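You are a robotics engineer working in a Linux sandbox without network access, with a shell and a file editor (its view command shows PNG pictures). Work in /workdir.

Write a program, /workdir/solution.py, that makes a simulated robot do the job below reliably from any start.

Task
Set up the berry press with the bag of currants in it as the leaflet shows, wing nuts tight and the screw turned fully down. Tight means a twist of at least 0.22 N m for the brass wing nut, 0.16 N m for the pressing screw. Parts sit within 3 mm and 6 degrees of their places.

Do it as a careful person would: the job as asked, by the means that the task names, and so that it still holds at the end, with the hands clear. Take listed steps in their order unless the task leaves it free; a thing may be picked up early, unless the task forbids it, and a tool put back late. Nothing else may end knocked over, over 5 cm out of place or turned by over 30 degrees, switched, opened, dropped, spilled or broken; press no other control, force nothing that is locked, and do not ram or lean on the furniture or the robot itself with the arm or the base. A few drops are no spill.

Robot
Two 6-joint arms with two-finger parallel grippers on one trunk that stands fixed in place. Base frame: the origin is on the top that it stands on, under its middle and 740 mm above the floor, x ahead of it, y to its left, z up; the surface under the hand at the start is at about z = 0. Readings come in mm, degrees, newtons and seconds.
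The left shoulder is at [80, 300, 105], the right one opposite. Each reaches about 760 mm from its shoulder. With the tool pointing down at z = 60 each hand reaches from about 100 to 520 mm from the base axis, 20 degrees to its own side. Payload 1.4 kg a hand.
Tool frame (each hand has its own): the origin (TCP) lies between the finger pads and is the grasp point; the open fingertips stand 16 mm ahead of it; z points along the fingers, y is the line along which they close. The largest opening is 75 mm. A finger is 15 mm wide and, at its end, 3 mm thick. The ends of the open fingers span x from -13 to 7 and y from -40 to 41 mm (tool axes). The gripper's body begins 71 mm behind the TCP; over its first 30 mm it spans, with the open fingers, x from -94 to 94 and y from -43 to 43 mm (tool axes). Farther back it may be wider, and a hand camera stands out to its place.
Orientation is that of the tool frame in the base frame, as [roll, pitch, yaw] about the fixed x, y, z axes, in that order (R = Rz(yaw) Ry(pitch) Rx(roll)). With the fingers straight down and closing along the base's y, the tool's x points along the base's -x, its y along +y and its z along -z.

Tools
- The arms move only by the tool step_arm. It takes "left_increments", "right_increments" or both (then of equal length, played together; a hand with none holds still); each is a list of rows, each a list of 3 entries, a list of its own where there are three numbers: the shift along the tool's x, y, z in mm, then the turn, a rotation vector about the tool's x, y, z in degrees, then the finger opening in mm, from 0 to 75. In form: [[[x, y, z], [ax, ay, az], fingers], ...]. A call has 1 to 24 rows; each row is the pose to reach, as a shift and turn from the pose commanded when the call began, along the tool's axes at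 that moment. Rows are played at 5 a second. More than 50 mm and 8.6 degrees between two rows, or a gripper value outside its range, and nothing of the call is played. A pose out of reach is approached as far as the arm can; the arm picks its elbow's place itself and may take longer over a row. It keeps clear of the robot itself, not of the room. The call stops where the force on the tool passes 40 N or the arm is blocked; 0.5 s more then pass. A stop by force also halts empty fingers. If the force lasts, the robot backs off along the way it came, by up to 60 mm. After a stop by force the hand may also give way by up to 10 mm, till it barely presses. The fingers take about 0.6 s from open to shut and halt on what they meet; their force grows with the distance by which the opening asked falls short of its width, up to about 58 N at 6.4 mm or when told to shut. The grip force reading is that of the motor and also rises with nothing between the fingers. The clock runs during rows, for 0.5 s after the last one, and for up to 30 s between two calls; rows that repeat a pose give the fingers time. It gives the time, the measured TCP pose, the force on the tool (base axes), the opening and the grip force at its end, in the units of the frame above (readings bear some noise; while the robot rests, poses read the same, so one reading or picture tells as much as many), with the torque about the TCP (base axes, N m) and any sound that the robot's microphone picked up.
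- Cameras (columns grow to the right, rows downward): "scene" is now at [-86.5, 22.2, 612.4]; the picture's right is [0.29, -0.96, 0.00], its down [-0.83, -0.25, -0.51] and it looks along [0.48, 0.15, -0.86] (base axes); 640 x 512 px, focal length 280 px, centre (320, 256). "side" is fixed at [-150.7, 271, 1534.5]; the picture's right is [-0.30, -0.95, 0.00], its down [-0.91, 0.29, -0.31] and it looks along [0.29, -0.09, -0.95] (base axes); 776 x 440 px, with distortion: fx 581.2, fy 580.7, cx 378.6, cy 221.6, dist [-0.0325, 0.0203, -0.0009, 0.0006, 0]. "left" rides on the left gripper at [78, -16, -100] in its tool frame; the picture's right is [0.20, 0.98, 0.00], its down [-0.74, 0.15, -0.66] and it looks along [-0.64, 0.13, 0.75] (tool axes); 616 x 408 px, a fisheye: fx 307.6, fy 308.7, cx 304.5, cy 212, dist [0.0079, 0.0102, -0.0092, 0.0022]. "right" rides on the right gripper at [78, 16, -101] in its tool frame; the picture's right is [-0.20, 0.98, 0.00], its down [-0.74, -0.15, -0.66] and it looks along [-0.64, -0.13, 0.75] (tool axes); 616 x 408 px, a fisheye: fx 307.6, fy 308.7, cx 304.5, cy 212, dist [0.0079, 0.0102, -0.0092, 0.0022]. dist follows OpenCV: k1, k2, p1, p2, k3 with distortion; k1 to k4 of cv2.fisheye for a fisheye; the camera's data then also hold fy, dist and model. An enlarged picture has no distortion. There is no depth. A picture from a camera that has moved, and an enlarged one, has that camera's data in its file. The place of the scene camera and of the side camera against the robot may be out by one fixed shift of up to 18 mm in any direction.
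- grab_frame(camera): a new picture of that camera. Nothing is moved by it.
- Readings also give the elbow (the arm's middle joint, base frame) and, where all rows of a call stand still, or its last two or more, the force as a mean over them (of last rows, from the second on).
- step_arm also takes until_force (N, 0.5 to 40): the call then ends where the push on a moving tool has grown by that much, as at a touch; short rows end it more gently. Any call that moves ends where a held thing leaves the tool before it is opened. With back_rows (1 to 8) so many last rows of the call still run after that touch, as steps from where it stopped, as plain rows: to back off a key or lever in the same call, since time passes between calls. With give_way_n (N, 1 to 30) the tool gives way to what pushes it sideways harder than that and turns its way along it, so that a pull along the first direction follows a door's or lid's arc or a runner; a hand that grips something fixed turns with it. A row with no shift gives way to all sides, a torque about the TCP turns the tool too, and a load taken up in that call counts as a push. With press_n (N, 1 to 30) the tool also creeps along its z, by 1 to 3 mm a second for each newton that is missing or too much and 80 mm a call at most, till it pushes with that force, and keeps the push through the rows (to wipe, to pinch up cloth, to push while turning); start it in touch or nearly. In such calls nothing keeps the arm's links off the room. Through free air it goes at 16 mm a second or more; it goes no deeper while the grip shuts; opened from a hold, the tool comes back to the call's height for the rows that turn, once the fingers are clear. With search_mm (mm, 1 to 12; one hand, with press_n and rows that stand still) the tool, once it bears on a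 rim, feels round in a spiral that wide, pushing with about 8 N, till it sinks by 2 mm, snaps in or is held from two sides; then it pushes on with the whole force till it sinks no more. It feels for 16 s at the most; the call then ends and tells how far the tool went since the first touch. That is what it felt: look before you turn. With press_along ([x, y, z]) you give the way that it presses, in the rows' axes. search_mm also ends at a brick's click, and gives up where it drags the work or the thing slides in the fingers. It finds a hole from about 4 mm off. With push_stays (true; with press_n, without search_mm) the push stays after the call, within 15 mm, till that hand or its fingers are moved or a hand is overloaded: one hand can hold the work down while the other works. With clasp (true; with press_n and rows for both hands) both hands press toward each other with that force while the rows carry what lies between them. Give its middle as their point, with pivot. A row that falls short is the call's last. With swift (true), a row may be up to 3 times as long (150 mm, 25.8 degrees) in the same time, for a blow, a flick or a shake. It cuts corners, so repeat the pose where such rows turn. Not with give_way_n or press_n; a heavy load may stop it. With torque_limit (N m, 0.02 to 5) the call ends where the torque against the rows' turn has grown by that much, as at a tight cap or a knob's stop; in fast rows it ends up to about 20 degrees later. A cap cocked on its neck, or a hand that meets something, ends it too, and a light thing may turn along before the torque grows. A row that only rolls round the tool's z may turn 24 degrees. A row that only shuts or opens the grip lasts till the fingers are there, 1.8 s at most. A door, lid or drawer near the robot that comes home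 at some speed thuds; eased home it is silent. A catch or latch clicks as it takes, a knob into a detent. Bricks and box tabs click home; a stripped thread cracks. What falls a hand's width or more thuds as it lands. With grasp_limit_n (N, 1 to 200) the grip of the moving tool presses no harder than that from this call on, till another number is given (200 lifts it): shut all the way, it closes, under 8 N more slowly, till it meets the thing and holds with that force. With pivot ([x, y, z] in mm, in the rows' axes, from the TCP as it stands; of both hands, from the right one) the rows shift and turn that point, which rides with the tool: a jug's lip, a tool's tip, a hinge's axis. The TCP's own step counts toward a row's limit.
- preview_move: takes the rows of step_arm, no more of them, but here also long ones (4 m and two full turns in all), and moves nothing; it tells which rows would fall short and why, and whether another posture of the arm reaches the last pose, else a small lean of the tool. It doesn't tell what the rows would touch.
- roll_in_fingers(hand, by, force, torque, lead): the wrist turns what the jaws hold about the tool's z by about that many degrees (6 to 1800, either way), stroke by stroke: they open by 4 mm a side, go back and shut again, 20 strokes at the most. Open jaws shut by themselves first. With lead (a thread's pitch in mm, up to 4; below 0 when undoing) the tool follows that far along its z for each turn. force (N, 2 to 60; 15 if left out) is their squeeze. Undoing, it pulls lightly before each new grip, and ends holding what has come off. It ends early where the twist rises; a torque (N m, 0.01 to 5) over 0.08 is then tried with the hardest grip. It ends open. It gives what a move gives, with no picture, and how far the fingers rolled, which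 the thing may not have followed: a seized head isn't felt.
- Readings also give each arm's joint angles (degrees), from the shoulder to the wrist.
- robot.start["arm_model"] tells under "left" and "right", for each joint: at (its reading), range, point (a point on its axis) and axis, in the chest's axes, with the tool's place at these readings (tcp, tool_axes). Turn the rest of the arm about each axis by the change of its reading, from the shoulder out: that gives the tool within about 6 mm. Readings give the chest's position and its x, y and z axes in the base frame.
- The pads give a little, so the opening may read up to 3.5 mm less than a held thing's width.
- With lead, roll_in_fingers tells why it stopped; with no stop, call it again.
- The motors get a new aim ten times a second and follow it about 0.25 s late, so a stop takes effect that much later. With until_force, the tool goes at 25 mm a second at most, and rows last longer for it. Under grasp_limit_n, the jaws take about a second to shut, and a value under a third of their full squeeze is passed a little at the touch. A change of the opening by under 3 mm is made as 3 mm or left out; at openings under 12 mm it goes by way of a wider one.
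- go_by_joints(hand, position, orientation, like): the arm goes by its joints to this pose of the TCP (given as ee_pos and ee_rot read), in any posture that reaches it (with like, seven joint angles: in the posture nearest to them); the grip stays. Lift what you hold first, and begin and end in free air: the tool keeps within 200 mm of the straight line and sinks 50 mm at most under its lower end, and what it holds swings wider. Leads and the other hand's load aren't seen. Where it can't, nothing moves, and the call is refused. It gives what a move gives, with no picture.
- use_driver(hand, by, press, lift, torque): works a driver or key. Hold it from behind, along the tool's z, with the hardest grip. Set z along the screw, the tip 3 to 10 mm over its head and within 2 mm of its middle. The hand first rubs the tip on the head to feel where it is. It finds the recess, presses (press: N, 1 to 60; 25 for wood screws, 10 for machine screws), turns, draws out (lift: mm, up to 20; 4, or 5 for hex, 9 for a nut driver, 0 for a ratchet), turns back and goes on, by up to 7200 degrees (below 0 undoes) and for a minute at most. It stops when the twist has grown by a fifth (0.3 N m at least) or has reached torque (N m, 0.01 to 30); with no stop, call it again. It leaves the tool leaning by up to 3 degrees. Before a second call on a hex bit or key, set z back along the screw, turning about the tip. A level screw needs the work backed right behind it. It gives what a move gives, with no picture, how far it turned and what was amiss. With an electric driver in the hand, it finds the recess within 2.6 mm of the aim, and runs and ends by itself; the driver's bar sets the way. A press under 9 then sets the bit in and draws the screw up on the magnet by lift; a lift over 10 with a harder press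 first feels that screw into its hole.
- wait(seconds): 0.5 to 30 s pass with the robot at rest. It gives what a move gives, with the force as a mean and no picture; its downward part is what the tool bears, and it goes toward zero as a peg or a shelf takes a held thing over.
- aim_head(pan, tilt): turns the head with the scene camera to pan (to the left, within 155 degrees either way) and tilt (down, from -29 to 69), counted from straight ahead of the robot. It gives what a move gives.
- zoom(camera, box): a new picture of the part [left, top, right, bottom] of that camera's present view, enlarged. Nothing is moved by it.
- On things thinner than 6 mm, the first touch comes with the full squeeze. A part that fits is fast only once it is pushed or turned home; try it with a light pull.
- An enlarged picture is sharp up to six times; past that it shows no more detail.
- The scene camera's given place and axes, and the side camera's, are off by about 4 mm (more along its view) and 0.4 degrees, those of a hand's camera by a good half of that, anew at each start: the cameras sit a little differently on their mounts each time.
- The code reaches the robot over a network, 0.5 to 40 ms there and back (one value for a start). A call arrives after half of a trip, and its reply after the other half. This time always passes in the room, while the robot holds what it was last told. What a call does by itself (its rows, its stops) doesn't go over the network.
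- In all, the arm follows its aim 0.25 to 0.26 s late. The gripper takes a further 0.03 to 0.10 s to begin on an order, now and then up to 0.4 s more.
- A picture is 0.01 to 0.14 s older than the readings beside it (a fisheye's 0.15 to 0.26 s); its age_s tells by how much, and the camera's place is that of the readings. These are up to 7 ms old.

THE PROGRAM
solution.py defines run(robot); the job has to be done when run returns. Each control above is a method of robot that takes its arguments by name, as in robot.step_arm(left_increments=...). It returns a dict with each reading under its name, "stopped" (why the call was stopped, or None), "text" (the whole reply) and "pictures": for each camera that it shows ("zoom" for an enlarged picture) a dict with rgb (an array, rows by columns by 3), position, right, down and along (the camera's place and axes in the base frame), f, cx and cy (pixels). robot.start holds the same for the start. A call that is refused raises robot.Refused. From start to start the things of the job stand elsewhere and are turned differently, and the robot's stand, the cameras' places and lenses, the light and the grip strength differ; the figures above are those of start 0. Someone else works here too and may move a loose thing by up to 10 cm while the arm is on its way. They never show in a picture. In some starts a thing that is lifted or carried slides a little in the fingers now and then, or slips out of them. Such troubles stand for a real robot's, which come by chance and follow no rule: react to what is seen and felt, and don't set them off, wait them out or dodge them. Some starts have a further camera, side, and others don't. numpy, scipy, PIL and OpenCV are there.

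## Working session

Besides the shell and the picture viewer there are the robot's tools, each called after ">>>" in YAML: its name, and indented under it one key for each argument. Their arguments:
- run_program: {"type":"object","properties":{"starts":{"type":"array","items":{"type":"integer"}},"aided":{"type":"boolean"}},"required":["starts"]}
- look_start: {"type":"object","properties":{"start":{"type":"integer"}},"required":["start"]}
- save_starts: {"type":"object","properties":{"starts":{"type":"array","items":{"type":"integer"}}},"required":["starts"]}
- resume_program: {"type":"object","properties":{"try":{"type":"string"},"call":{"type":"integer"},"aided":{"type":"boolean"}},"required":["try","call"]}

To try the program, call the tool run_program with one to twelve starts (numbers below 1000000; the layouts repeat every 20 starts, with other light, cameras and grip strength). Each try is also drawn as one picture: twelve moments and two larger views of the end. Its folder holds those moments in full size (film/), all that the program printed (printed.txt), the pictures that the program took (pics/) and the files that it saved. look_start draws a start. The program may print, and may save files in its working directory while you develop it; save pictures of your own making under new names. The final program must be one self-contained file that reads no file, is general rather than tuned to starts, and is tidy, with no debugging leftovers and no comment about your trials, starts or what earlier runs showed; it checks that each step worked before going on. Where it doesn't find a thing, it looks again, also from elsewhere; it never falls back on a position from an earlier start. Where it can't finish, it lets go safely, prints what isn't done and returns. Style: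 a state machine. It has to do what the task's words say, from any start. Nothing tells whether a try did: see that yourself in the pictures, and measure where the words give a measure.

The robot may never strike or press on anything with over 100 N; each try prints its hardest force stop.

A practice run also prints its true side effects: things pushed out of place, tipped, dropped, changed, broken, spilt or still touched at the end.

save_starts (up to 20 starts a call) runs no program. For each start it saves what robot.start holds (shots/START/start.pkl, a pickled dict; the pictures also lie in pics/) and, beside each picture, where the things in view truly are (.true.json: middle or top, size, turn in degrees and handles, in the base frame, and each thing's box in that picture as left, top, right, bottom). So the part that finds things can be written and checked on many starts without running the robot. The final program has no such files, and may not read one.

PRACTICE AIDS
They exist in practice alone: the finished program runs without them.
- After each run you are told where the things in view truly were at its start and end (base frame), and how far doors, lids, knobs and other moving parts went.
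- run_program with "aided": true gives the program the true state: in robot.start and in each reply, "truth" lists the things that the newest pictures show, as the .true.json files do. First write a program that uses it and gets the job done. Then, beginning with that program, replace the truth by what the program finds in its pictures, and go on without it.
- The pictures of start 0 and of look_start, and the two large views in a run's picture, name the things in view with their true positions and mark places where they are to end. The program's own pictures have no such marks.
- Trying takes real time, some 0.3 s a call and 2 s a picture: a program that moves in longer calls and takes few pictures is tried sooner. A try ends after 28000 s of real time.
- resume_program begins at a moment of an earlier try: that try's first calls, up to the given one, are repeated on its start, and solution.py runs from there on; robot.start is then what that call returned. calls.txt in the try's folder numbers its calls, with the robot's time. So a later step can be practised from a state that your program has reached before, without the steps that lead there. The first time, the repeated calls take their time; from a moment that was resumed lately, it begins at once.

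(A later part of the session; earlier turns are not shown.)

```bash
cd /workdir/dev; cat src/c_vision.py src/d_belief.py
```

```text
# ---------------------------------------------------------------------------------- pictures

EDGE_BINS = 8
EDGE_CONTRAST = 0.05


def edge_maps(image, spread):
    """For each direction of an edge's normal, how clearly such an edge lies near each pixel."""
    gx, gy = (cv2.Sobel(image, cv2.CV_32F, *order, scale=0.25) for order in ((1, 0), (0, 1)))
    xx, yy, xy = (cv2.transform(a * b, np.ones((1, 3))) for a, b in ((gx, gx), (gy, gy), (gx, gy)))
    power, angle = cv2.magnitude(xx - yy, 2 * xy), cv2.phase(xx - yy, 2 * xy)
    strength = power / (power + EDGE_CONTRAST ** 2)
    disc = cv2.getStructuringElement(cv2.MORPH_ELLIPSE, (2 * spread + 1,) * 2)
    maps = np.stack([cv2.GaussianBlur(cv2.dilate(
        strength * np.maximum(np.cos(angle - np.float32(2 * np.pi * k / EDGE_BINS)), 0) ** 2, disc), (0, 0), 0.6 * spread)
        for k in range(EDGE_BINS)])
    return maps - 0.5 * maps.mean(0)


def edge_bin(normals):
    return np.round(np.arctan2(normals[..., 1], normals[..., 0]) * EDGE_BINS / np.pi).astype(int) % EDGE_BINS


class Picture:
    """A camera's picture. Points and poses given to it are in the camera's axes."""

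    def __init__(self, camera, data):
        self.camera, self.rgb = camera, data["rgb"]
        self.size = np.array(self.rgb.shape[1::-1])
        self.focal = np.array([data["f"], data.get("fy", data["f"])])
        self.centre = np.array([data["cx"], data["cy"]]) - 0.5
        self.fisheye = data["dist"] if data.get("model") == "fisheye" else None
        u, _, v = np.linalg.svd(np.array([data["right"], data["down"], data["along"]]).T)
        self.stated = shift(*data["position"])
        self.stated[:3, :3] = u @ v

    @cached_property
    def image(self):
        return cv2.GaussianBlur(np.sqrt(self.rgb.astype(np.float32) / 255), (0, 0), 0.7)

    @cached_property
    def edges(self):
        return edge_maps(self.image, 2)

    def project(self, points):
        if self.fisheye is None:
            return points[..., :2] / np.maximum(points[..., 2:], 1e-3) * self.focal + self.centre
        off_axis = norm(points[..., :2]) + 1e-9
        angle = np.arctan2(off_axis, points[..., 2])
        bent = angle * np.polyval([*self.fisheye[::-1], 1], np.minimum(angle ** 2, 2.5))
        return points[..., :2] * (bent / off_axis)[..., None] * self.focal + self.centre

    def shows(self, pixels, border=5):
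        return ((pixels > border) & (pixels < self.size - 1 - border)).all(-1)

    def motion(self, pose, points):
        """How far each point of a body moves in the picture with each number of the body's twist."""
        steps = apply(pose @ twist(np.eye(6) * 0.01), points)
        return np.moveaxis(self.project(steps) - self.project(apply(pose, points)), 0, -1) / 0.01

    def crossings(self, pixels, normals, reach):
        """Along each normal, the offsets of the edges that cross it and how clear they are."""
        offsets = np.arange(-reach - 2, reach + 3.0)
        profile = 0
        for aside in (-1.5, 0, 1.5):
            line = (pixels + aside * normals[:, ::-1] * (1, -1))[:, None] + normals[:, None] * offsets[:, None]
            profile = profile + cv2.remap(self.image, line.astype(np.float32), None, cv2.INTER_LINEAR,
                                          borderMode=cv2.BORDER_REPLICATE) / 3
        slope = norm(profile[:, 2:] - profile[:, :-2])
        before, at, after = slope[:, :-2], slope[:, 1:-1], slope[:, 2:]
        peak = (at > before) & (at >= after)
        return (offsets[2:-2] + peak * 0.5 * (before - after) / np.minimum(before - 2 * at + after, -1e-9),
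                peak * at ** 2 / (at ** 2 + EDGE_CONTRAST ** 2))


def hidden(points, bodies):
    """Which points the bodies, pairs of a shape and its pose, hide from an eye at the origin."""
    result = np.zeros(len(points), bool)
    ranges = norm(points)
    rays = (points / ranges[:, None]).astype(np.float32)
    for shape, pose in bodies:
        near = np.flatnonzero(~result & (norm(np.cross(rays, apply(pose, [shape.centre]))) < shape.radius))
        if not len(near):
            continue
        corners, normals = apply(pose, shape.corners), shape.normals @ pose[:3, :3].T
        heights = (corners[shape.faces[:, 0]] * normals).sum(1)
        facing = np.flatnonzero(heights < 0)
        a, b, c = corners[shape.faces[facing]].swapaxes(0, 1)
        ray, face = np.nonzero(np.logical_and.reduce(
            [rays[near] @ np.cross(u, v).T.astype(np.float32) <= 0 for u, v in ((a, b), (b, c), (c, a))]))
        ray, face = near[ray], facing[face]
        slant = np.minimum((rays[ray] * normals[face]).sum(1), -1e-9)
        behind = ranges[ray] - heights[face] / slant
        result[ray[(behind > 0.4) & (behind * -slant > 0.05)]] = True
    return result


def behind_balls(points, centres, radii):
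    ranges = norm(points)[:, None]
    along = points @ centres.T / ranges
    return ((norm(centres) ** 2 - along ** 2 < radii ** 2) & (along > 0) & (along < ranges)).any(1)


def outline(shape, pose, spacing):
    """Points of a body's creases and contours that an eye at the origin sees, and their tangents."""
    eye = inv(pose)[:3, 3]
    facing = ((eye - shape.corners[shape.faces[:, 0]]) * shape.normals).sum(1) > 0
    first, second = facing[shape.edges[:, 2]], facing[shape.edges[:, 3]]
    start, end = shape.corners[shape.edges[(first != second) | (first & (shape.edges[:, 4] > 0)), :2]].swapaxes(0, 1)
    rays = (start + end) / 2 - eye
    lengths = norm(np.cross(end - start, rays)) / norm(rays) + 1e-9
    total = np.r_[0, np.cumsum(lengths)]
    marks = np.arange(spacing / 2, total[-1], spacing)
    edge = np.searchsorted(total, marks) - 1
    tangents = (end - start)[edge]
    points = start[edge] + tangents * ((marks - total[edge]) / lengths[edge])[:, None]
    seen = ~hidden(apply(pose, points), [(shape, pose)])
    return points[seen], (tangents / norm(tangents)[:, None])[seen]


@dataclass
class Match:
    """A body's pose in a picture, the information on its twist, and the share of its edges that were found."""
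    pose: np.ndarray
    information: np.ndarray
    quality: float
    points: int


class Fit:
    """Fits a shape to a picture, near an expected pose with a given covariance of its twist."""

    def __init__(self, picture, shape, pose, covariance, covered):
        self.picture, self.shape, self.pose, self.covered = picture, shape, pose, covered
        self.covariance = covariance + 1e-6 * np.eye(6)
        distance = norm(apply(pose, [shape.centre]))[0]
        self.spacing = max(2.5 * distance / picture.focal[0], shape.radius / 45)

    def trace(self, pose):
        """The visible edge points, their pixels and their normals in the picture."""
        points, tangents = outline(self.shape, pose, self.spacing)
        seen = apply(pose, points)
        pixels = self.picture.project(seen)
        keep = self.picture.shows(pixels) & (seen[:, 2] > 15)
        keep[keep] = ~self.covered(seen[keep])
        along = self.picture.project(apply(pose, (points + 0.05 * tangents)[keep])) - pixels[keep]
        return points[keep], pixels[keep], along[:, ::-1] * (-1, 1) / (norm(along)[:, None] + 1e-12)

    def guesses(self):
        """The best twists on a lattice over the ways in which the body's picture is uncertain."""
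        points, pixels, normals = self.trace(self.pose)
        if len(points) < 12:
            return []
        some = slice(None, None, len(points) // 150 + 1)
        points, pixels, normals = points[some], pixels[some], normals[some]
        root = np.linalg.cholesky(self.covariance)
        motion = self.picture.motion(self.pose, points) @ root
        _, spreads, modes = np.linalg.svd(np.einsum("ni,nij->nj", normals, motion) / np.sqrt(len(points)), False)
        if spreads[0] < 1:
            return [np.zeros(6)]
        step = 1.5
        while np.prod(2 * np.round(3.2 * spreads / step) + 1) > 30000:
            step *= 1.15
        counts = np.round(3.2 * spreads / step)
        lattice = np.stack(np.meshgrid(*[np.arange(-n, n + 1) * step / s for n, s in zip(counts, spreads + 1e-9)]), -1)
        lattice = lattice.reshape(-1, 6)
        lattice = lattice[norm(lattice) < 4]
        moved = (lattice @ modes).astype(np.float32) @ motion.reshape(-1, 6).T.astype(np.float32)
        moved = np.clip(moved.reshape(len(lattice), -1, 2) + (pixels + 0.5).astype(np.float32), 0, self.picture.size - 1)
        moved = moved.astype(np.int32)
        scores = self.picture.edges[edge_bin(normals), moved[..., 1], moved[..., 0]].mean(1) - 0.003 * norm(lattice) ** 2
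        found, least = [], scores.max() - 0.06
        while len(found) < 3 and scores.max() > least:
            best = lattice[scores.argmax()]
            found.append(root @ (best @ modes))
            scores[norm((lattice - best) * spreads) < 2.5 * step] = -1
        return found

    def refine(self, guess):
        prior = np.linalg.inv(self.covariance)
        for widths in ((3, 2), (1.4, 1), (0.8, 0.8)):
            pose = self.pose @ twist(guess)
            points, pixels, normals = self.trace(pose)
            if len(points) < 12:
                return None
            slopes = np.einsum("ni,nij->nj", normals, self.picture.motion(pose, points))
            offsets, clarity = self.picture.crossings(pixels, normals, int(3 * widths[0] + 2))
            change = np.zeros(6)
            for width in np.repeat(widths, 4):
                misses = offsets - (slopes @ change)[:, None]
                votes = clarity * np.exp(-0.5 * (misses / width) ** 2)
                weights = 1 / (votes.sum(1) + 0.15) / max(width, 1) ** 2
                information = slopes.T @ (slopes * (weights * votes.sum(1))[:, None])
                pull = slopes.T @ (weights * (votes * misses).sum(1))
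                change += np.linalg.solve(information + prior, pull - prior @ (guess + change))
            guess = untwist(inv(self.pose) @ pose @ twist(change))
        unbiased = np.linalg.solve(information + 0.05 * np.eye(6), prior @ guess)
        quality = (clarity * (abs(misses) < 1.2)).max(1).mean()
        return Match(self.pose @ twist(guess + unbiased), information, quality, len(points))

    def best(self):
        matches = filter(None, map(self.refine, self.guesses()))
        return max(matches, key=lambda match: match.quality, default=None)


COLOURS = ("green", "purple", "brass", "dark", "steel", "pale")


def colour_maps(rgb):
    """How much each pixel has of each colour, judged against the wood of the table."""
    red, green, blue = np.moveaxis(np.log(cv2.blur(rgb, (3, 3)) + np.float32(8)), -1, 0)
    tints = np.stack([green - red, blue - green, (red + green + blue) / 3])
    wood = (abs(tints[:2] + 0.3) < 0.2).all(0)
    if wood.any():
        wood &= tints[2] >= np.percentile(tints[2][wood], 40)
        tints -= np.median(tints[:, wood], 1)[:, None, None]
    greener, bluer, lighter = tints
    excess = (greener - 0.35, np.minimum(bluer - greener, bluer) - 0.14, -bluer - 0.33,
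              np.minimum(-lighter - 0.3, 0.22 - greener),
              np.minimum.reduce([-lighter - 0.1, greener + bluer - 0.08, 0.4 - greener]),
              np.minimum.reduce([greener - 0.12, bluer - 0.1, lighter + 0.4]))
    return np.clip(0.5 + 6 * np.stack(excess), 0, 1)


@cache
def template(kind, rest, bearing, height):
    """Edge points, their tangents and surface points of a thing at rest, seen from a direction."""
    shape, pose = kind.shape, centred(kind, rest)
    eye = turn(Z, bearing) @ turn(Y, -height) @ shift(600)
    points, tangents = outline(shape, inv(eye) @ pose, shape.radius / 15)
    surface = shape.cloud(shape.radius / 6)
    surface = surface[~hidden(apply(inv(eye) @ pose, surface), [(shape, inv(eye) @ pose)])]
    some, few = (np.linspace(0, len(rows) - 1, count).astype(int) for rows, count in ((points, 72), (surface, 24)))
    return np.vstack([apply(pose, points[some]), apply(pose, points[some] + tangents[some]), apply(pose, surface[few])])


def centred(kind, rest):
    """The pose of a thing that lies on the table with its middle over the origin."""
    middle = apply(kind.rests[rest], [kind.shape.centre])[0]
    return shift(-middle[0], -middle[1]) @ kind.rests[rest]


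class TopView:
    """A picture laid flat on the table, in which things are sought at every place and turn within a square."""
    PIXEL, LEVEL, CELL, STEP = 1.25, 15, 120, 4
    UNSEEN = 0.22

    def __init__(self, picture, eye, covered, centre, reach, margin):
        self.picture, self.eye, self.centre, self.reach = picture, eye[:3, 3], np.array(centre[:2]), reach
        self.corner = self.centre - reach - margin
        axis = np.arange(0, 2 * (reach + margin), self.PIXEL)
        points = apply(inv(eye) @ shift(*self.corner, self.LEVEL), np.stack(np.meshgrid(axis, axis, [0]), -1)[:, :, 0])
        pixels = picture.project(points).astype(np.float32)
        edges = edge_maps(cv2.remap(picture.image, pixels, None, cv2.INTER_LINEAR), 3)
        colours = [cv2.remap(layer, pixels, None, cv2.INTER_LINEAR) for layer in colour_maps(picture.rgb)]
        self.maps = np.concatenate([edges, colours]).astype(np.float32)
        self.maps[:, ~picture.shows(pixels, 3)] = self.UNSEEN
        self.rays = points[2::5, 2::5]
        self.hide(covered)

    def hide(self, covered):
        """Leave out what something else covers."""
        unseen = covered(self.rays.reshape(-1, 3)).reshape(self.rays.shape[:2]).astype(np.uint8)
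        unseen = cv2.resize(unseen, self.maps.shape[1:], interpolation=cv2.INTER_NEAREST)
        self.maps[:, cv2.dilate(unseen, np.ones((5, 5), np.uint8)) > 0] = self.UNSEEN

    def search(self, kind, rest):
        """Candidates for a thing, as pairs of a score and a pose."""
        count = int(np.ceil(2 * self.reach / self.CELL))
        offsets = (np.arange(count) + 0.5) * 2 * self.reach / count - self.reach
        found = []
        for offset in itertools.product(offsets, offsets):
            cell = self.centre + offset
            span = self.reach / count + kind.shape.radius
            low, high = (np.maximum((cell + side * span - self.corner) / self.PIXEL, 0).astype(int) for side in (-1, 1))
            colour = self.maps[EDGE_BINS + COLOURS.index(kind.colour or "dark"), low[1]:high[1], low[0]:high[0]]
            if (colour > 0.6).sum() * self.PIXEL ** 2 > 0.05 * kind.shape.radius ** 2:
                found += self.search_cell(kind, rest, cell, self.reach / count)
        return found

    def search_cell(self, kind, rest, cell, reach):
        period = kind.period if abs(kind.rests[rest][2, 2]) > 0.999 else 360
        yaws = np.linspace(0, period, int(period * min(kind.shape.radius, 100) / 400) + 1, endpoint=False)
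        eye = self.eye - (*cell, 0)
        bearing, height = np.degrees([np.arctan2(eye[1], eye[0]), np.arctan2(eye[2], norm(eye[:2]))])
        points = apply(turn(Z, yaws), [template(kind, rest, round((bearing - yaw) / 20) * 20 % 360,
                                                round(height / 14) * 14) for yaw in yaws])
        scale = (eye[2] - self.LEVEL) / np.maximum(eye[2] - points[..., 2:], 30)
        flat = eye[:2] + (points[..., :2] - eye[:2]) * scale
        layers = np.full(points.shape[:2], EDGE_BINS + COLOURS.index(kind.colour or "dark"))
        layers[:, 72:144] = edge_bin((flat[:, 72:144] - flat[:, :72])[..., ::-1] * (-1, 1))
        steps = np.arange(-reach, reach + self.STEP, self.STEP)
        size = self.maps.shape[1]
        index = ((flat + cell - self.corner)[:, 72:, :, None] + scale[:, 72:, :, None] * steps) / self.PIXEL + 0.5
        index = np.clip(index, 0, size - 1).astype(np.int32)
        rows = ((layers[:, 72:, None] * size + index[:, :, 1]) * size).astype(np.int32)
        scores = np.empty((len(yaws), len(steps), len(steps)))
        for k in range(len(yaws)):
            values = self.maps.take(rows[k, :, None, :] + index[k, :, 0, :, None])
            scores[k] = values[:72].mean(0) * (np.minimum(0.4 + values[72:].mean(0), 1) if kind.colour else 1)
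        found = []
        for _ in range(2):
            k, i, j = np.unravel_index(scores.argmax(), scores.shape)
            pose = shift(cell[0] + steps[i], cell[1] + steps[j]) @ turn(Z, yaws[k]) @ centred(kind, rest)
            found.append((scores[k, i, j], pose))
            scores[:, np.hypot(*np.ix_(steps - steps[i], steps - steps[j])) < 25] = -1
        return found


# ---------------------------------------------------------------------------------- the belief

ON_TOP = np.array([1, 1, 0, 0, 0, 1])
ARM_WANDER = np.array([0.9, 0.9, 0.9, 0.25, 0.25, 0.25])


@dataclass
class Place:
    """A thing's pose is its parent's, then the pivot, an uncertain twist about it, and the remainder."""
    parent: str
    pivot: np.ndarray
    remainder: np.ndarray


class Belief:
    """A Kalman filter over the errors of the arms and cameras and the places of the things.

    Methods that take a state also take a stack of states, which gives their derivatives.
    """

    def __init__(self):
        self.state, self.covariance = np.zeros(0), np.zeros((0, 0))
        self.slots, self.places, self.joints = {}, {}, {}
        self.define("head shift", [11, 11, 11])
        self.define("head mount", [3, 3, 5, 0.4, 0.4, 0.4])
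        for hand in SIDE:
            self.define(hand + " base", [4, 4, 4, 0.8, 0.8, 0.8], [0, 0, -3, 0, -0.8, 0])
            self.define(hand + " zeros", [1.5, 1.5, 1.5, 2.2, 2.2, 2.2])
            self.define(hand + " sag", [0, 0.06, 0.06, 0.3, 0.5, 0], [0, 0.1, 0.07, 0.4, 0.7, 0])
            self.define(hand + " wander", ARM_WANDER)
            self.define(hand + " mount", [1.8, 1.8, 3.5, 0.25, 0.25, 0.25])

    def define(self, key, sigmas, mean=0):
        if key not in self.slots:
            self.slots[key] = slice(len(self.state), len(self.state) + len(sigmas))
            self.state, self.covariance = np.pad(self.state, (0, len(sigmas))), np.pad(self.covariance, (0, len(sigmas)))
        slot = self.slots[key]
        self.state[slot] = mean
        self.covariance[slot] = self.covariance[:, slot] = 0
        self.loosen(key, sigmas)

    def loosen(self, key, sigmas):
        self.covariance[self.slots[key], self.slots[key]] += np.diag(np.square(sigmas))

    def value(self, key, state=None):
        return (self.state if state is None else state)[..., self.slots[key]]

    def moved(self, hand, joints):
        """Take an arm's new joint readings. What was known of its small errors fades as it moves."""
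        travel = norm(joints - self.joints.get(hand, joints))
        self.joints[hand] = joints
        if travel > 0.02:
            kept, slot = np.exp(-(travel + 1.5) / 30), self.slots[hand + " wander"]
            self.state[slot] *= kept
            self.covariance[slot] *= kept
            self.covariance[:, slot] *= kept
            self.loosen(hand + " wander", ARM_WANDER * np.sqrt(1 - kept ** 2))

    def base(self, hand, state=None):
        return shoulder(hand) @ shift(z=-105) @ twist(self.value(hand + " base", state)) @ shift(z=105)

    def joint_errors(self, hand, joints, state=None):
        return self.value(hand + " zeros", state) + self.value(hand + " sag", state) * gravity_torques(joints)

    def frames(self, hand, joints=None, state=None):
        """Where an arm's links and tool truly are at these joint readings."""
        joints = self.joints[hand] if joints is None else joints
        frames = links(self.base(hand, state), joints + self.joint_errors(hand, joints, state))
        return frames[:-1] + [frames[-1] @ twist(self.value(hand + " wander", state))]

    def joints_for(self, hand, tool):
        """The joint readings at which the tool truly is at a pose."""
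        true = solve(self.base(hand), tool @ inv(twist(self.value(hand + " wander"))))
        return true - self.joint_errors(hand, true - self.joint_errors(hand, true))

    def pose(self, name, state=None):
        """The pose of a hand's tool or of a thing, in the base frame."""
        if name == "table":
            return HERE
        if name in SIDE:
            return self.frames(name, state=state)[-1]
        place = self.places[name]
        return self.pose(place.parent, state) @ place.pivot @ twist(self.value(name, state)) @ place.remainder

    def relative(self, name, other):
        return inv(self.pose(other)) @ self.pose(name)

    def middle(self, name):
        return apply(self.pose(name), [kind_of(name).shape.centre])[0]

    @property
    def missing(self):
        return [name for name in THINGS if name not in self.places]

    def held_by(self, hand):
        return next((name for name, place in self.places.items() if place.parent == hand), None)

    def eye(self, picture, state=None):
        """The true pose of the camera that has just taken this picture."""
        camera = picture.camera
        if camera == "scene":
            error = shift(*np.moveaxis(self.value("head shift", state), -1, 0))
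            return error @ picture.stated @ twist(self.value("head mount", state))
        mount = inv(links(shoulder(camera), self.joints[camera])[-1]) @ picture.stated
        return self.pose(camera, state) @ mount @ twist(self.value(camera + " mount", state))

    def linearise(self, function):
        """A pose that depends on the state, and the derivative of its twist."""
        pose = function(self.state)
        varied = function(self.state + 1e-3 * np.eye(len(self.state)))
        return pose, untwist(inv(pose) @ varied).T / 1e-3

    def put(self, name, parent, pose, sigmas, about=None):
        """Start afresh with a thing at a pose on its parent, uncertain about a pivot in the parent's axes."""
        pivot = shift(*apply(pose, [kind_of(name).shape.centre])[0]) if about is None else about
        self.places[name] = Place(parent, pivot, inv(pivot) @ pose)
        self.define(name, sigmas)

    def hand_on(self, name, parent, pose, kept, sigmas, about=None):
        """Give a thing a new parent. The twist from this pose on it is kept in part, and else settles to zero."""
        pivot = shift(*pose[:3, 3]) if about is None else about
        place = Place(parent, pivot, inv(pivot) @ pose)

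        def offset(state):
            return untwist(inv(self.pose(parent, state) @ pivot) @ self.pose(name, state) @ inv(place.remainder)) * kept

        mean, slot = offset(self.state), self.slots[name]
        change = np.eye(len(self.state))
        change[slot] = (offset(self.state + 1e-3 * change) - mean).T / 1e-3
        self.state[slot], self.covariance = mean, change @ self.covariance @ change.T
        self.places[name] = place
        self.loosen(name, sigmas)

    def observe(self, slopes, miss, noise):
        gain = np.linalg.solve(slopes @ self.covariance @ slopes.T + noise, slopes @ self.covariance).T
        self.state = self.state + gain @ miss
        self.covariance = self.covariance - gain @ slopes @ self.covariance
        self.covariance = (self.covariance + self.covariance.T) / 2
```

```bash
cd /workdir/dev; cat src/e_planner.py
```

```text
# ---------------------------------------------------------------------------------- planning

WIDE_OPEN = 75
TRAVEL_CLEARANCE = 12
TALLEST_PART = 92
LEANS = (-24, -12, 0, 8, 16, 24, 32, 40, 48, 56)


class Trouble(Exception):
    """Something did not go as it should."""


def park_joints(hand):
    return np.array([125 * SIDE[hand], 20, 75, 45, 0, 0.0])


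@dataclass(frozen=True, eq=False)
class Grasp:
    """A way to hold a thing. The frame lies in the thing where the pads meet it, with y the closing line."""
    frame: np.ndarray
    lean: float
    width: float
    opening: float
    cost: float = 0
    round: bool = False
    rise: float = 1

    @cached_property
    def tool(self):
        """The tool's pose in the thing's axes. However it leans, the fingertips end in the frame's xy plane."""
        angle = np.radians(self.lean)
        lowest = 2.5 * np.cos(angle) + (10 * np.sin(angle) if angle > 0 else -7 * np.sin(angle))
        return self.frame @ shift(z=lowest) @ turn(Y, -self.lean) @ DOWN @ shift(1, 0, 2.5 - FINGERTIP)


@cache
def grasps_of(kind):
    """The grasps of a kind of thing, but for those that its symmetry adds."""
    def family(frame, width, spare, cost=0, leans=LEANS, **more):
        return [Grasp(frame, lean, width, min(width + 2 * spare, WIDE_OPEN), cost + (lean / 32) ** 2, **more)
                for lean in leans]

    across, both_ways = turn(Z, 90), turn(Z, [90, -90])
    beside = across @ turn(Y, -90) @ shift(z=-4)
    if kind == "grid":
        grasps = family(shift(z=4) @ across, 10.6, 7)
        for way in both_ways:
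            grasps += family(shift(23, 0, 7) @ way, 56.7, 7, 0.6) + family(shift(37.5, 0, 7) @ way, 27.7, 7, 0.8)
        return grasps
    if kind == "half":
        return [grasp for stave in (-2.5, -1.5, -0.5, 0.5, 1.5, 2.5) for way in both_ways for grasp in
                family(turn(Z, 22.26 * stave) @ shift(56.2, 0, 79.5) @ way, 6.4, 8, 0.15 * stave ** 2)]
    if kind == "pin":
        return family(shift(z=70), 14.8, 7, round=True) + [
            grasp for way in turn(Z, [0, 180]) for grasp in family(shift(z=74) @ beside @ way, 14.8, 7, 1, round=True, rise=0)]
    if kind == "bag":
        return family(shift(z=58), 17, 10, round=True)
    if kind == "disc":
        return family(shift(z=11), 37, 8, round=True)
    if kind == "yoke":
        return [grasp for skew in (-28, -14, 0, 14, 28) for grasp in
                family(shift(z=3) @ turn(Z, 90 + skew), 33.8, 9, (skew / 28) ** 2, round=True)]
    if kind == "nut":
        grasps = [grasp for skew in (-24, 0, 24) for grasp in
                  family(shift(z=2) @ turn(Z, skew), 21, 9, (skew / 24) ** 2, round=True)]
        return grasps + family(shift(z=6) @ across, 43, 7, 1.5)
    grasps = (family(shift(z=71), 23.8, 8, round=True)
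              + family(shift(z=31) @ beside, 13.4, 8, 0.5, (-24, -18, -12, 0, 16, 32), round=True, rise=0)
              + family(shift(z=43) @ beside @ turn(Z, 180), 13.4, 8, 0.5, (40, 32, 24, 16, 0, -12), round=True, rise=0))
    for along, way in itertools.product((28, -28), turn(Z, [0, 180])):
        grasps += family(shift(along, -5, BAR_HEIGHT) @ turn(X, -90) @ way, 11.8, 8, 2, (0, 16, 32), round=True)
    return grasps


def symmetries(kind):
    return turn(Z, np.arange(0, 360, kind.period or 15))


class Room:
    """What one arm has to keep clear of: the things, the mast, the table, itself and the other arm, parked."""
    FAR = 25

    def __init__(self, belief, hand, without=(), above_all=False):
        self.belief, self.hand = belief, hand
        self.floor = TALLEST_PART if belief.missing and above_all else -2
        clouds = [MAST.cloud(8)]
        for name in belief.places:
            if name not in without and belief.places[name].parent not in SIDE:
                shape = kind_of(name).shape
                clouds.append(apply(belief.pose(name), shape.cloud(3 if shape.radius < 170 else 8)))
        other, = set(SIDE) - {hand}
        centres, radii = balls_at(other, WIDE_OPEN, belief.frames(other, park_joints(other)))
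        around = ball(1, HERE)[0][::4]
        clouds.append((centres[:, None] + radii[:, None, None] * around)[radii > 9].reshape(-1, 3))
        self.tree = cKDTree(np.vstack(clouds), balanced_tree=False, compact_nodes=False)

    def clearance(self, joints, gap, load=None):
        """The room that is left at each row of joints, beyond a margin that grows from fingertip to elbow."""
        frames = self.belief.frames(self.hand, joints)
        centres, radii = balls_at(self.hand, gap, frames)
        radii = radii + np.minimum(0.25 * radii, 6)
        if load is not None:
            centres = np.concatenate([centres, apply(frames[-1], load)], 1)
            radii = np.r_[radii, np.full(len(load), 3)]
        room = centres[..., 2] - radii - self.floor
        room[:, :10] = self.FAR
        for group in (radii < 8, (radii >= 8) & (radii < 30), radii >= 30):
            distance = self.tree.query(centres[:, group], distance_upper_bound=radii[group].max() + self.FAR)[0]
            room[:, group] = np.minimum(room[:, group], distance - radii[group])
        column, wrist = slice(0, 8), slice(17, None, 2)
        own = norm(centres[:, column, None] - centres[:, None, wrist]) - radii[column, None] - radii[wrist]
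        return np.minimum(np.minimum(room[:, 3:].min(1), own.min((1, 2))), self.FAR)

    def along(self, paths, counts, gap, load):
        """The least clearance on each path, tested so many times on each of its legs."""
        joints = np.concatenate([np.linspace(paths[:, k], paths[:, k + 1], count + 1, axis=1)[:, 1:]
                                 for k, count in enumerate(counts)], 1)
        return self.clearance(joints.reshape(-1, 6), gap, load).reshape(len(paths), -1).min(1)

    def escape(self, joints, gap, load):
        """Waypoints that lead up out of a tight place, and the clearance at the last."""
        random = np.random.default_rng(0)
        path, room = [joints], self.clearance(joints[None], gap, load)[0]
        while room < 1.5 * TRAVEL_CLEARANCE and len(path) < 9:
            tool = self.belief.frames(self.hand, path[-1])[-1]
            middle = shift(*(tool[:3, 3] if load is None else apply(tool, load).mean(0)))
            steps = random.normal(size=(90, 6)) * (8, 8, 5, 5, 5, 5) * random.uniform(0, 1, (90, 1)) + (0, 0, 22, 0, 0, 0)
            ends = self.belief.joints_for(self.hand, middle @ twist(steps) @ inv(middle) @ tool)
            ends = ends[joint_room(ends) > min(joint_room(path[-1]), 4)]
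            if not len(ends):
                break
            rooms = self.clearance(ends, gap, load)
            best = np.argsort(-rooms - 0.4 * np.minimum(joint_room(ends), 20) + 0.15 * norm(ends - path[-1]))[:20]
            legs = np.stack([np.tile(path[-1], (len(best), 1)), ends[best]], 1)
            best = best[self.along(legs, [6], gap, load) > min(room - 0.7, 5)]
            if not len(best):
                break
            path.append(ends[best[0]])
            room = rooms[best[0]]
        return path, room

    def route(self, goal, gap, load=None):
        """A way from where the arm is to the goal, as waypoints that lead out, across and in. Else None."""
        out, first = self.escape(self.belief.joints[self.hand], gap, load)
        back, last = self.escape(goal, gap, load)
        start, end, needed = out[-1], back[-1], min(first - 1, last - 1, TRAVEL_CLEARANCE)
        random = np.random.default_rng(0)
        count = 900
        shares = np.stack([random.uniform(-0.3, 0.4, count), random.uniform(0.6, 1.3, count)], 1).clip(0, 1)
        size = random.uniform(0, 1, (count, 1, 1))
        detours = random.normal((0, -18, 0, -8, 0, 0), (9, 12, 16, 18, 6, 6), (count, 2, 6)) * size * 1.6
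        detours[0] = 0
        vias = np.clip(start + shares[..., None] * (end - start) + detours, LOWEST + (8, 50, 35, 4, 8, 3), HIGHEST - 3)
        paths = np.concatenate([np.tile(start, (count, 1, 1)), vias, np.tile(end, (count, 1, 1))], 1)
        tips = links(HERE, paths)[-1][..., :3, 3]
        paths = paths[np.argsort((norm(np.diff(paths, axis=1)) + 0.15 * norm(np.diff(tips, axis=1))).sum(1))]
        for batch in np.split(paths, np.r_[1, 20:count:40]):
            for path in batch[self.along(batch, (3, 5, 3), gap, load) >= needed]:
                if self.along(path[None], (norm(np.diff(path, axis=0)) / 1.2).astype(int) + 1, gap, load)[0] >= needed:
                    return out[1:], list(path[1:]), back[-2::-1]
        return None


def joint_cost(joints):
    """How awkward a run of postures is; infinite where one is out of reach."""
    room = joint_room(joints).min(-1)
    strain = np.nan_to_num((joints[..., 4] / 70) ** 2 + (joints[..., 5] / 140) ** 2).mean(-1)
    return np.where(room > 3, strain + np.maximum(1 - room / 14, 0) ** 2 * 3, np.inf)


def back_off(tool, distance, rise=1):
    """The tool drawn back along its fingers, and as much upward as the rise says."""
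    way = np.multiply.outer(rise, (0, 0, 1)) - tool[..., :3, 2]
    return shift(*np.moveaxis(way / norm(way)[..., None] * distance, -1, 0)) @ tool


HOVER = 40


def stances(belief, hand, tracks, grasps, room=None):
    """The cost of holding a thing along each track, a run of its poses ending at rest, with each grasp."""
    tools = tracks[:, None] @ np.array([grasp.tool for grasp in grasps])[None, :, None]
    rest, rises = tools[:, :, -1:], [[grasp.rise] for grasp in grasps]
    joints = belief.joints_for(hand, np.concatenate(
        [tools, back_off(rest, HOVER / 2, rises), back_off(rest, HOVER, rises)], 2))
    costs = joint_cost(joints)
    costs[rest[:, :, 0, 2, 2] > -0.15] = np.inf
    if room is None:
        return costs
    checked = np.full(costs.shape, np.inf)
    for column, grasp in enumerate(grasps):
        rows = np.argsort(costs[:, column])[:10]
        rows = rows[np.isfinite(costs[rows, column])]
        if len(rows):
            held, empty = joints[rows, column, :-3], joints[rows, column, -3:]
            clearance = np.minimum(room.clearance(held.reshape(-1, 6), grasp.width).reshape(len(rows), -1).min(1),
                                   room.clearance(empty.reshape(-1, 6), grasp.opening).reshape(len(rows), -1).min(1))
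            checked[rows, column] = np.where(clearance > 0, costs[rows, column] + 3 / (1 + clearance), np.inf)
    return checked


@dataclass
class Move:
    """One carrying of a thing: the turn that names its pose for the grasp, and the pose in which it ends."""
    hand: str
    grasp: Grasp
    symmetry: np.ndarray
    seat: np.ndarray
    lift: float
    cost: float
    final: bool = True


def raised(poses, heights):
    """Tracks that come straight down on to each of the poses."""
    return shift(z=heights) @ poses[:, None]


def plan_move(belief, name, tracks, in_place, banned):
    """The best next move of a thing toward one of the tracks: straight there, or to a place to regrasp it."""
    kind, grasps = kind_of(name), grasps_of(name.split()[0])
    lift = 0 if in_place else 45 if belief.places[name].parent == "holder" else 25
    own = np.array([grasp.cost for grasp in grasps])
    turns = symmetries(kind)
    rooms = {hand: Room(belief, hand, [name]) for hand in SIDE}
    if in_place:
        turns = inv(belief.pose(name)) @ shift(*belief.pose(name)[:3, 3] - tracks[0, -1, :3, 3]) @ tracks[:, -1]
        turns = symmetries(kind)[[abs(wrap(yaw_of(symmetries(kind)) - yaw)).argmin() for yaw in yaw_of(turns)]]
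    starts = raised(belief.pose(name) @ turns, [lift, 0])
    picks = {hand: stances(belief, hand, starts, grasps, rooms[hand]) + own for hand in SIDE}
    for hand, grasp in banned:
        picks[hand][:, [other is grasp for other in grasps]] += 1.5

    def best(hand, tracks, places):
        totals = picks[hand].min(0) + places.min(0)
        column = totals.argmin()
        row = picks[hand][:, column].argmin()
        return Move(hand, grasps[column], turns[row], tracks[row if in_place else places[:, column].argmin(), -1],
                    lift, totals[column])

    blind = np.array([3 * (name == "bag" and grasp.lean > 32) for grasp in grasps])
    places = {hand: stances(belief, hand, tracks, grasps, rooms[hand]) + blind for hand in SIDE}
    choice = min((best(hand, tracks, places[hand]) for hand in SIDE), key=lambda move: move.cost)
    if choice.cost > 5.5 and not in_place:
        rests = free_spots(belief, name)
        stops = np.array([raised(rest @ turns, [25, 0]) for rest in rests])
        rough = {hand: stances(belief, hand, stops.reshape(-1, 2, 4, 4), grasps).reshape(len(rests), len(turns), -1).min(1)
                 for hand in SIDE}
        first = np.min([rough[hand] + picks[hand].min(0) for hand in SIDE], (0, 2))
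        second = np.min([rough[hand] + own + places[hand].min(0) for hand in SIDE], (0, 2))
        for stop in stops[np.argsort(first + second)[:8]]:
            there = {hand: stances(belief, hand, stop, grasps, rooms[hand]) for hand in SIDE}
            move = min((best(hand, stop, there[hand]) for hand in SIDE), key=lambda move: move.cost)
            onward = min((there[hand].min(0) + own + places[hand].min(0)).min() for hand in SIDE)
            move.cost, move.final = 2.5 + 0.5 * move.cost + onward, False
            choice = min(choice, move, key=lambda move: move.cost)
    return choice if np.isfinite(choice.cost) else None


def plan_rest(belief, name, hand, grasp):
    """A move that sets the held thing down on the table, or None."""
    rests = (free_spots(belief, name)[:, None] @ symmetries(kind_of(name))).reshape(-1, 4, 4)
    costs = stances(belief, hand, raised(rests, [25, 0]), [grasp], Room(belief, hand))[:, 0]
    return Move(hand, grasp, HERE, rests[costs.argmin()], 25, costs.min(), False) if np.isfinite(costs.min()) else None


def free_spots(belief, name):
    """Poses in which a thing could be set down on a clear part of the table."""
    kind, press = kind_of(name), belief.pose("press")
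    others = [apply(belief.pose(other), kind_of(other).shape.cloud(8))[:, :2] for other in belief.places if other != name]
    spots = np.array(list(itertools.product(range(120, 500, 50), range(-550, 551, 50))))
    spots = spots[abs(spots[:, 1] - press[1, 3]) < 500]
    clear = cKDTree(np.vstack(others + [MAST.cloud(8)[:, :2]])).query(spots)[0] > kind.shape.radius + 22
    spots = spots[clear][np.argsort(norm(spots[clear] - (250, 0)))[:24]]
    yaws = turn(Z, np.arange(0, 360 if tilt_of(kind.rests[0]) else kind.period or 1, 30))
    return (shift(*spots.T)[:, None] @ yaws @ centred(kind, 0)).reshape(-1, 4, 4)


def viewpoints(belief, hand, point, distance, wrist):
    """Joints from which a hand's camera looks at a point, the nearest to these two wrist angles first."""
    grid = np.array(list(itertools.product(range(0, 360, 15), range(0, 71, 10), range(-120, 121, 20)))).T
    aim = camera_mount(hand) + distance * np.array([-0.5, 0, 0.866])
    tools = shift(*point) @ turn(Z, grid[0]) @ turn(Y, -grid[1]) @ DOWN @ turn(Z, grid[2]) @ shift(*-aim)
    steep = apply(tools, [camera_mount(hand)])[:, 0, 2] > point[2] + 0.7 * distance
    joints = belief.joints_for(hand, tools[steep])
    joints = joints[joint_room(joints) > 6]
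    joints = joints[np.argsort(norm(joints[:, 4:] - wrist) + 0.2 * norm(joints - belief.joints[hand]))[:80]]
    return joints[Room(belief, hand, above_all=True).clearance(joints, WIDE_OPEN) >= Room.FAR] if len(joints) else joints


NUT_OPENING, ENTRY_HEIGHT = 54, 32
STIR_RADIUS, BAR_LEAD = 40, 20
MOST_STROKES, MOST_STIRS = 45, 70


@dataclass
class Turning:
    """How a hand goes round a thread: its tool's pose at bearing zero, and the torques met while it ran freely.

    With a radius the tool keeps its orientation and circles; without, it swings from the first bearing to the last.
    It comes and goes best near the bearing of entry.
    """
    hand: str
    tool: np.ndarray
    radius: float = 0
    first: float = 0
    last: float = 0
    entry: float = 0
    drags: list = field(default_factory=list)

    @property
    def drag(self):
        return np.clip(np.median(self.drags or [0.1]), 0.03, 0.2)

    def tools(self, centre, bearings):
        if self.radius:
            return centre @ turn(Z, bearings) @ shift(self.radius) @ turn(Z, -bearings) @ self.tool
        return centre @ turn(Z, bearings) @ self.tool

    def bearing(self, part, tool):
        frame = tool @ inv(self.tool)
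        if self.radius:
            return np.degrees(np.arctan2(*(frame[:2, 3] - part[:2, 3])[::-1]))
        return self.last + wrap(yaw_of(frame) - self.last)


def heading(hand, pose):
    return np.degrees(np.arctan2(*(pose[:2, 3] - shoulder(hand)[:2, 3])[::-1]))


def plan_strokes(belief, name, travel):
    """The hand and lean that swing farthest round a nut, all the way down."""
    centres = shift(*belief.pose(name)[:3, 3]) @ shift(z=[0, -travel])[:, None]
    options = []
    for hand in SIDE:
        room = Room(belief, hand, [name])
        bearings = heading(hand, centres[0, 0]) + np.arange(80, -81, -4)
        for lean in (24, 32, 40):
            turning = Turning(hand, Grasp(shift(z=4.5), lean, 0, 0).tool)
            joints = belief.joints_for(hand, turning.tools(centres, bearings))
            free = (joint_room(joints) > 5).all(0)
            if free.any():
                free[free] = (room.clearance(joints[:, free].reshape(-1, 6), NUT_OPENING).reshape(2, -1) > 0).all(0)
            for start, end in np.flatnonzero(np.diff(np.r_[0, free, 0])).reshape(-1, 2):
                options.append((min(4 * (end - start), 124) - lean / 2, start, end, bearings, turning))
    score, start, end, bearings, turning = max(options, key=lambda option: option[0], default=[0] * 5)
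    if score < 60:
        raise Trouble("no hand can swing round the nut")
    turning.first, turning.last = bearings[start], bearings[end - 1]
    above = belief.joints_for(turning.hand, turning.tools(centres[0] @ shift(z=ENTRY_HEIGHT), bearings[start:end]))
    turning.entry = bearings[start + joint_room(above).argmax()]
    return turning


def plan_stirring(belief, name, travel):
    """The hand and orientation with which the fingertips best go round with the screw's bar, all the way down."""
    centres = shift(*belief.pose(name)[:3, 3]) @ shift(z=[ENTRY_HEIGHT, -travel])[:, None]
    options = []
    for hand in SIDE:
        room = Room(belief, hand, [name])
        for aside, lean in itertools.product((0, -25, 25), (32, 40, 48)):
            forward = heading(hand, centres[0, 0]) + aside
            tool = turn(Z, forward) @ shift(5, 0, BAR_HEIGHT - 14) @ Grasp(HERE, lean, 0, 0).tool
            turning = Turning(hand, tool, STIR_RADIUS, entry=forward + 90)
            joints = belief.joints_for(hand, turning.tools(centres, np.arange(0, 360, 30))).reshape(-1, 6)
            cost = joint_cost(joints) + (lean / 40) ** 2 + norm(centres[0, 0, :2, 3] - shoulder(hand)[:2, 3]) / 300
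            if np.isfinite(cost) and room.clearance(joints, 0).min() > 3:
                options.append((cost, turning))
    if not options:
        raise Trouble("no hand can go round with the screw")
    return min(options, key=lambda option: option[0])[1]
```

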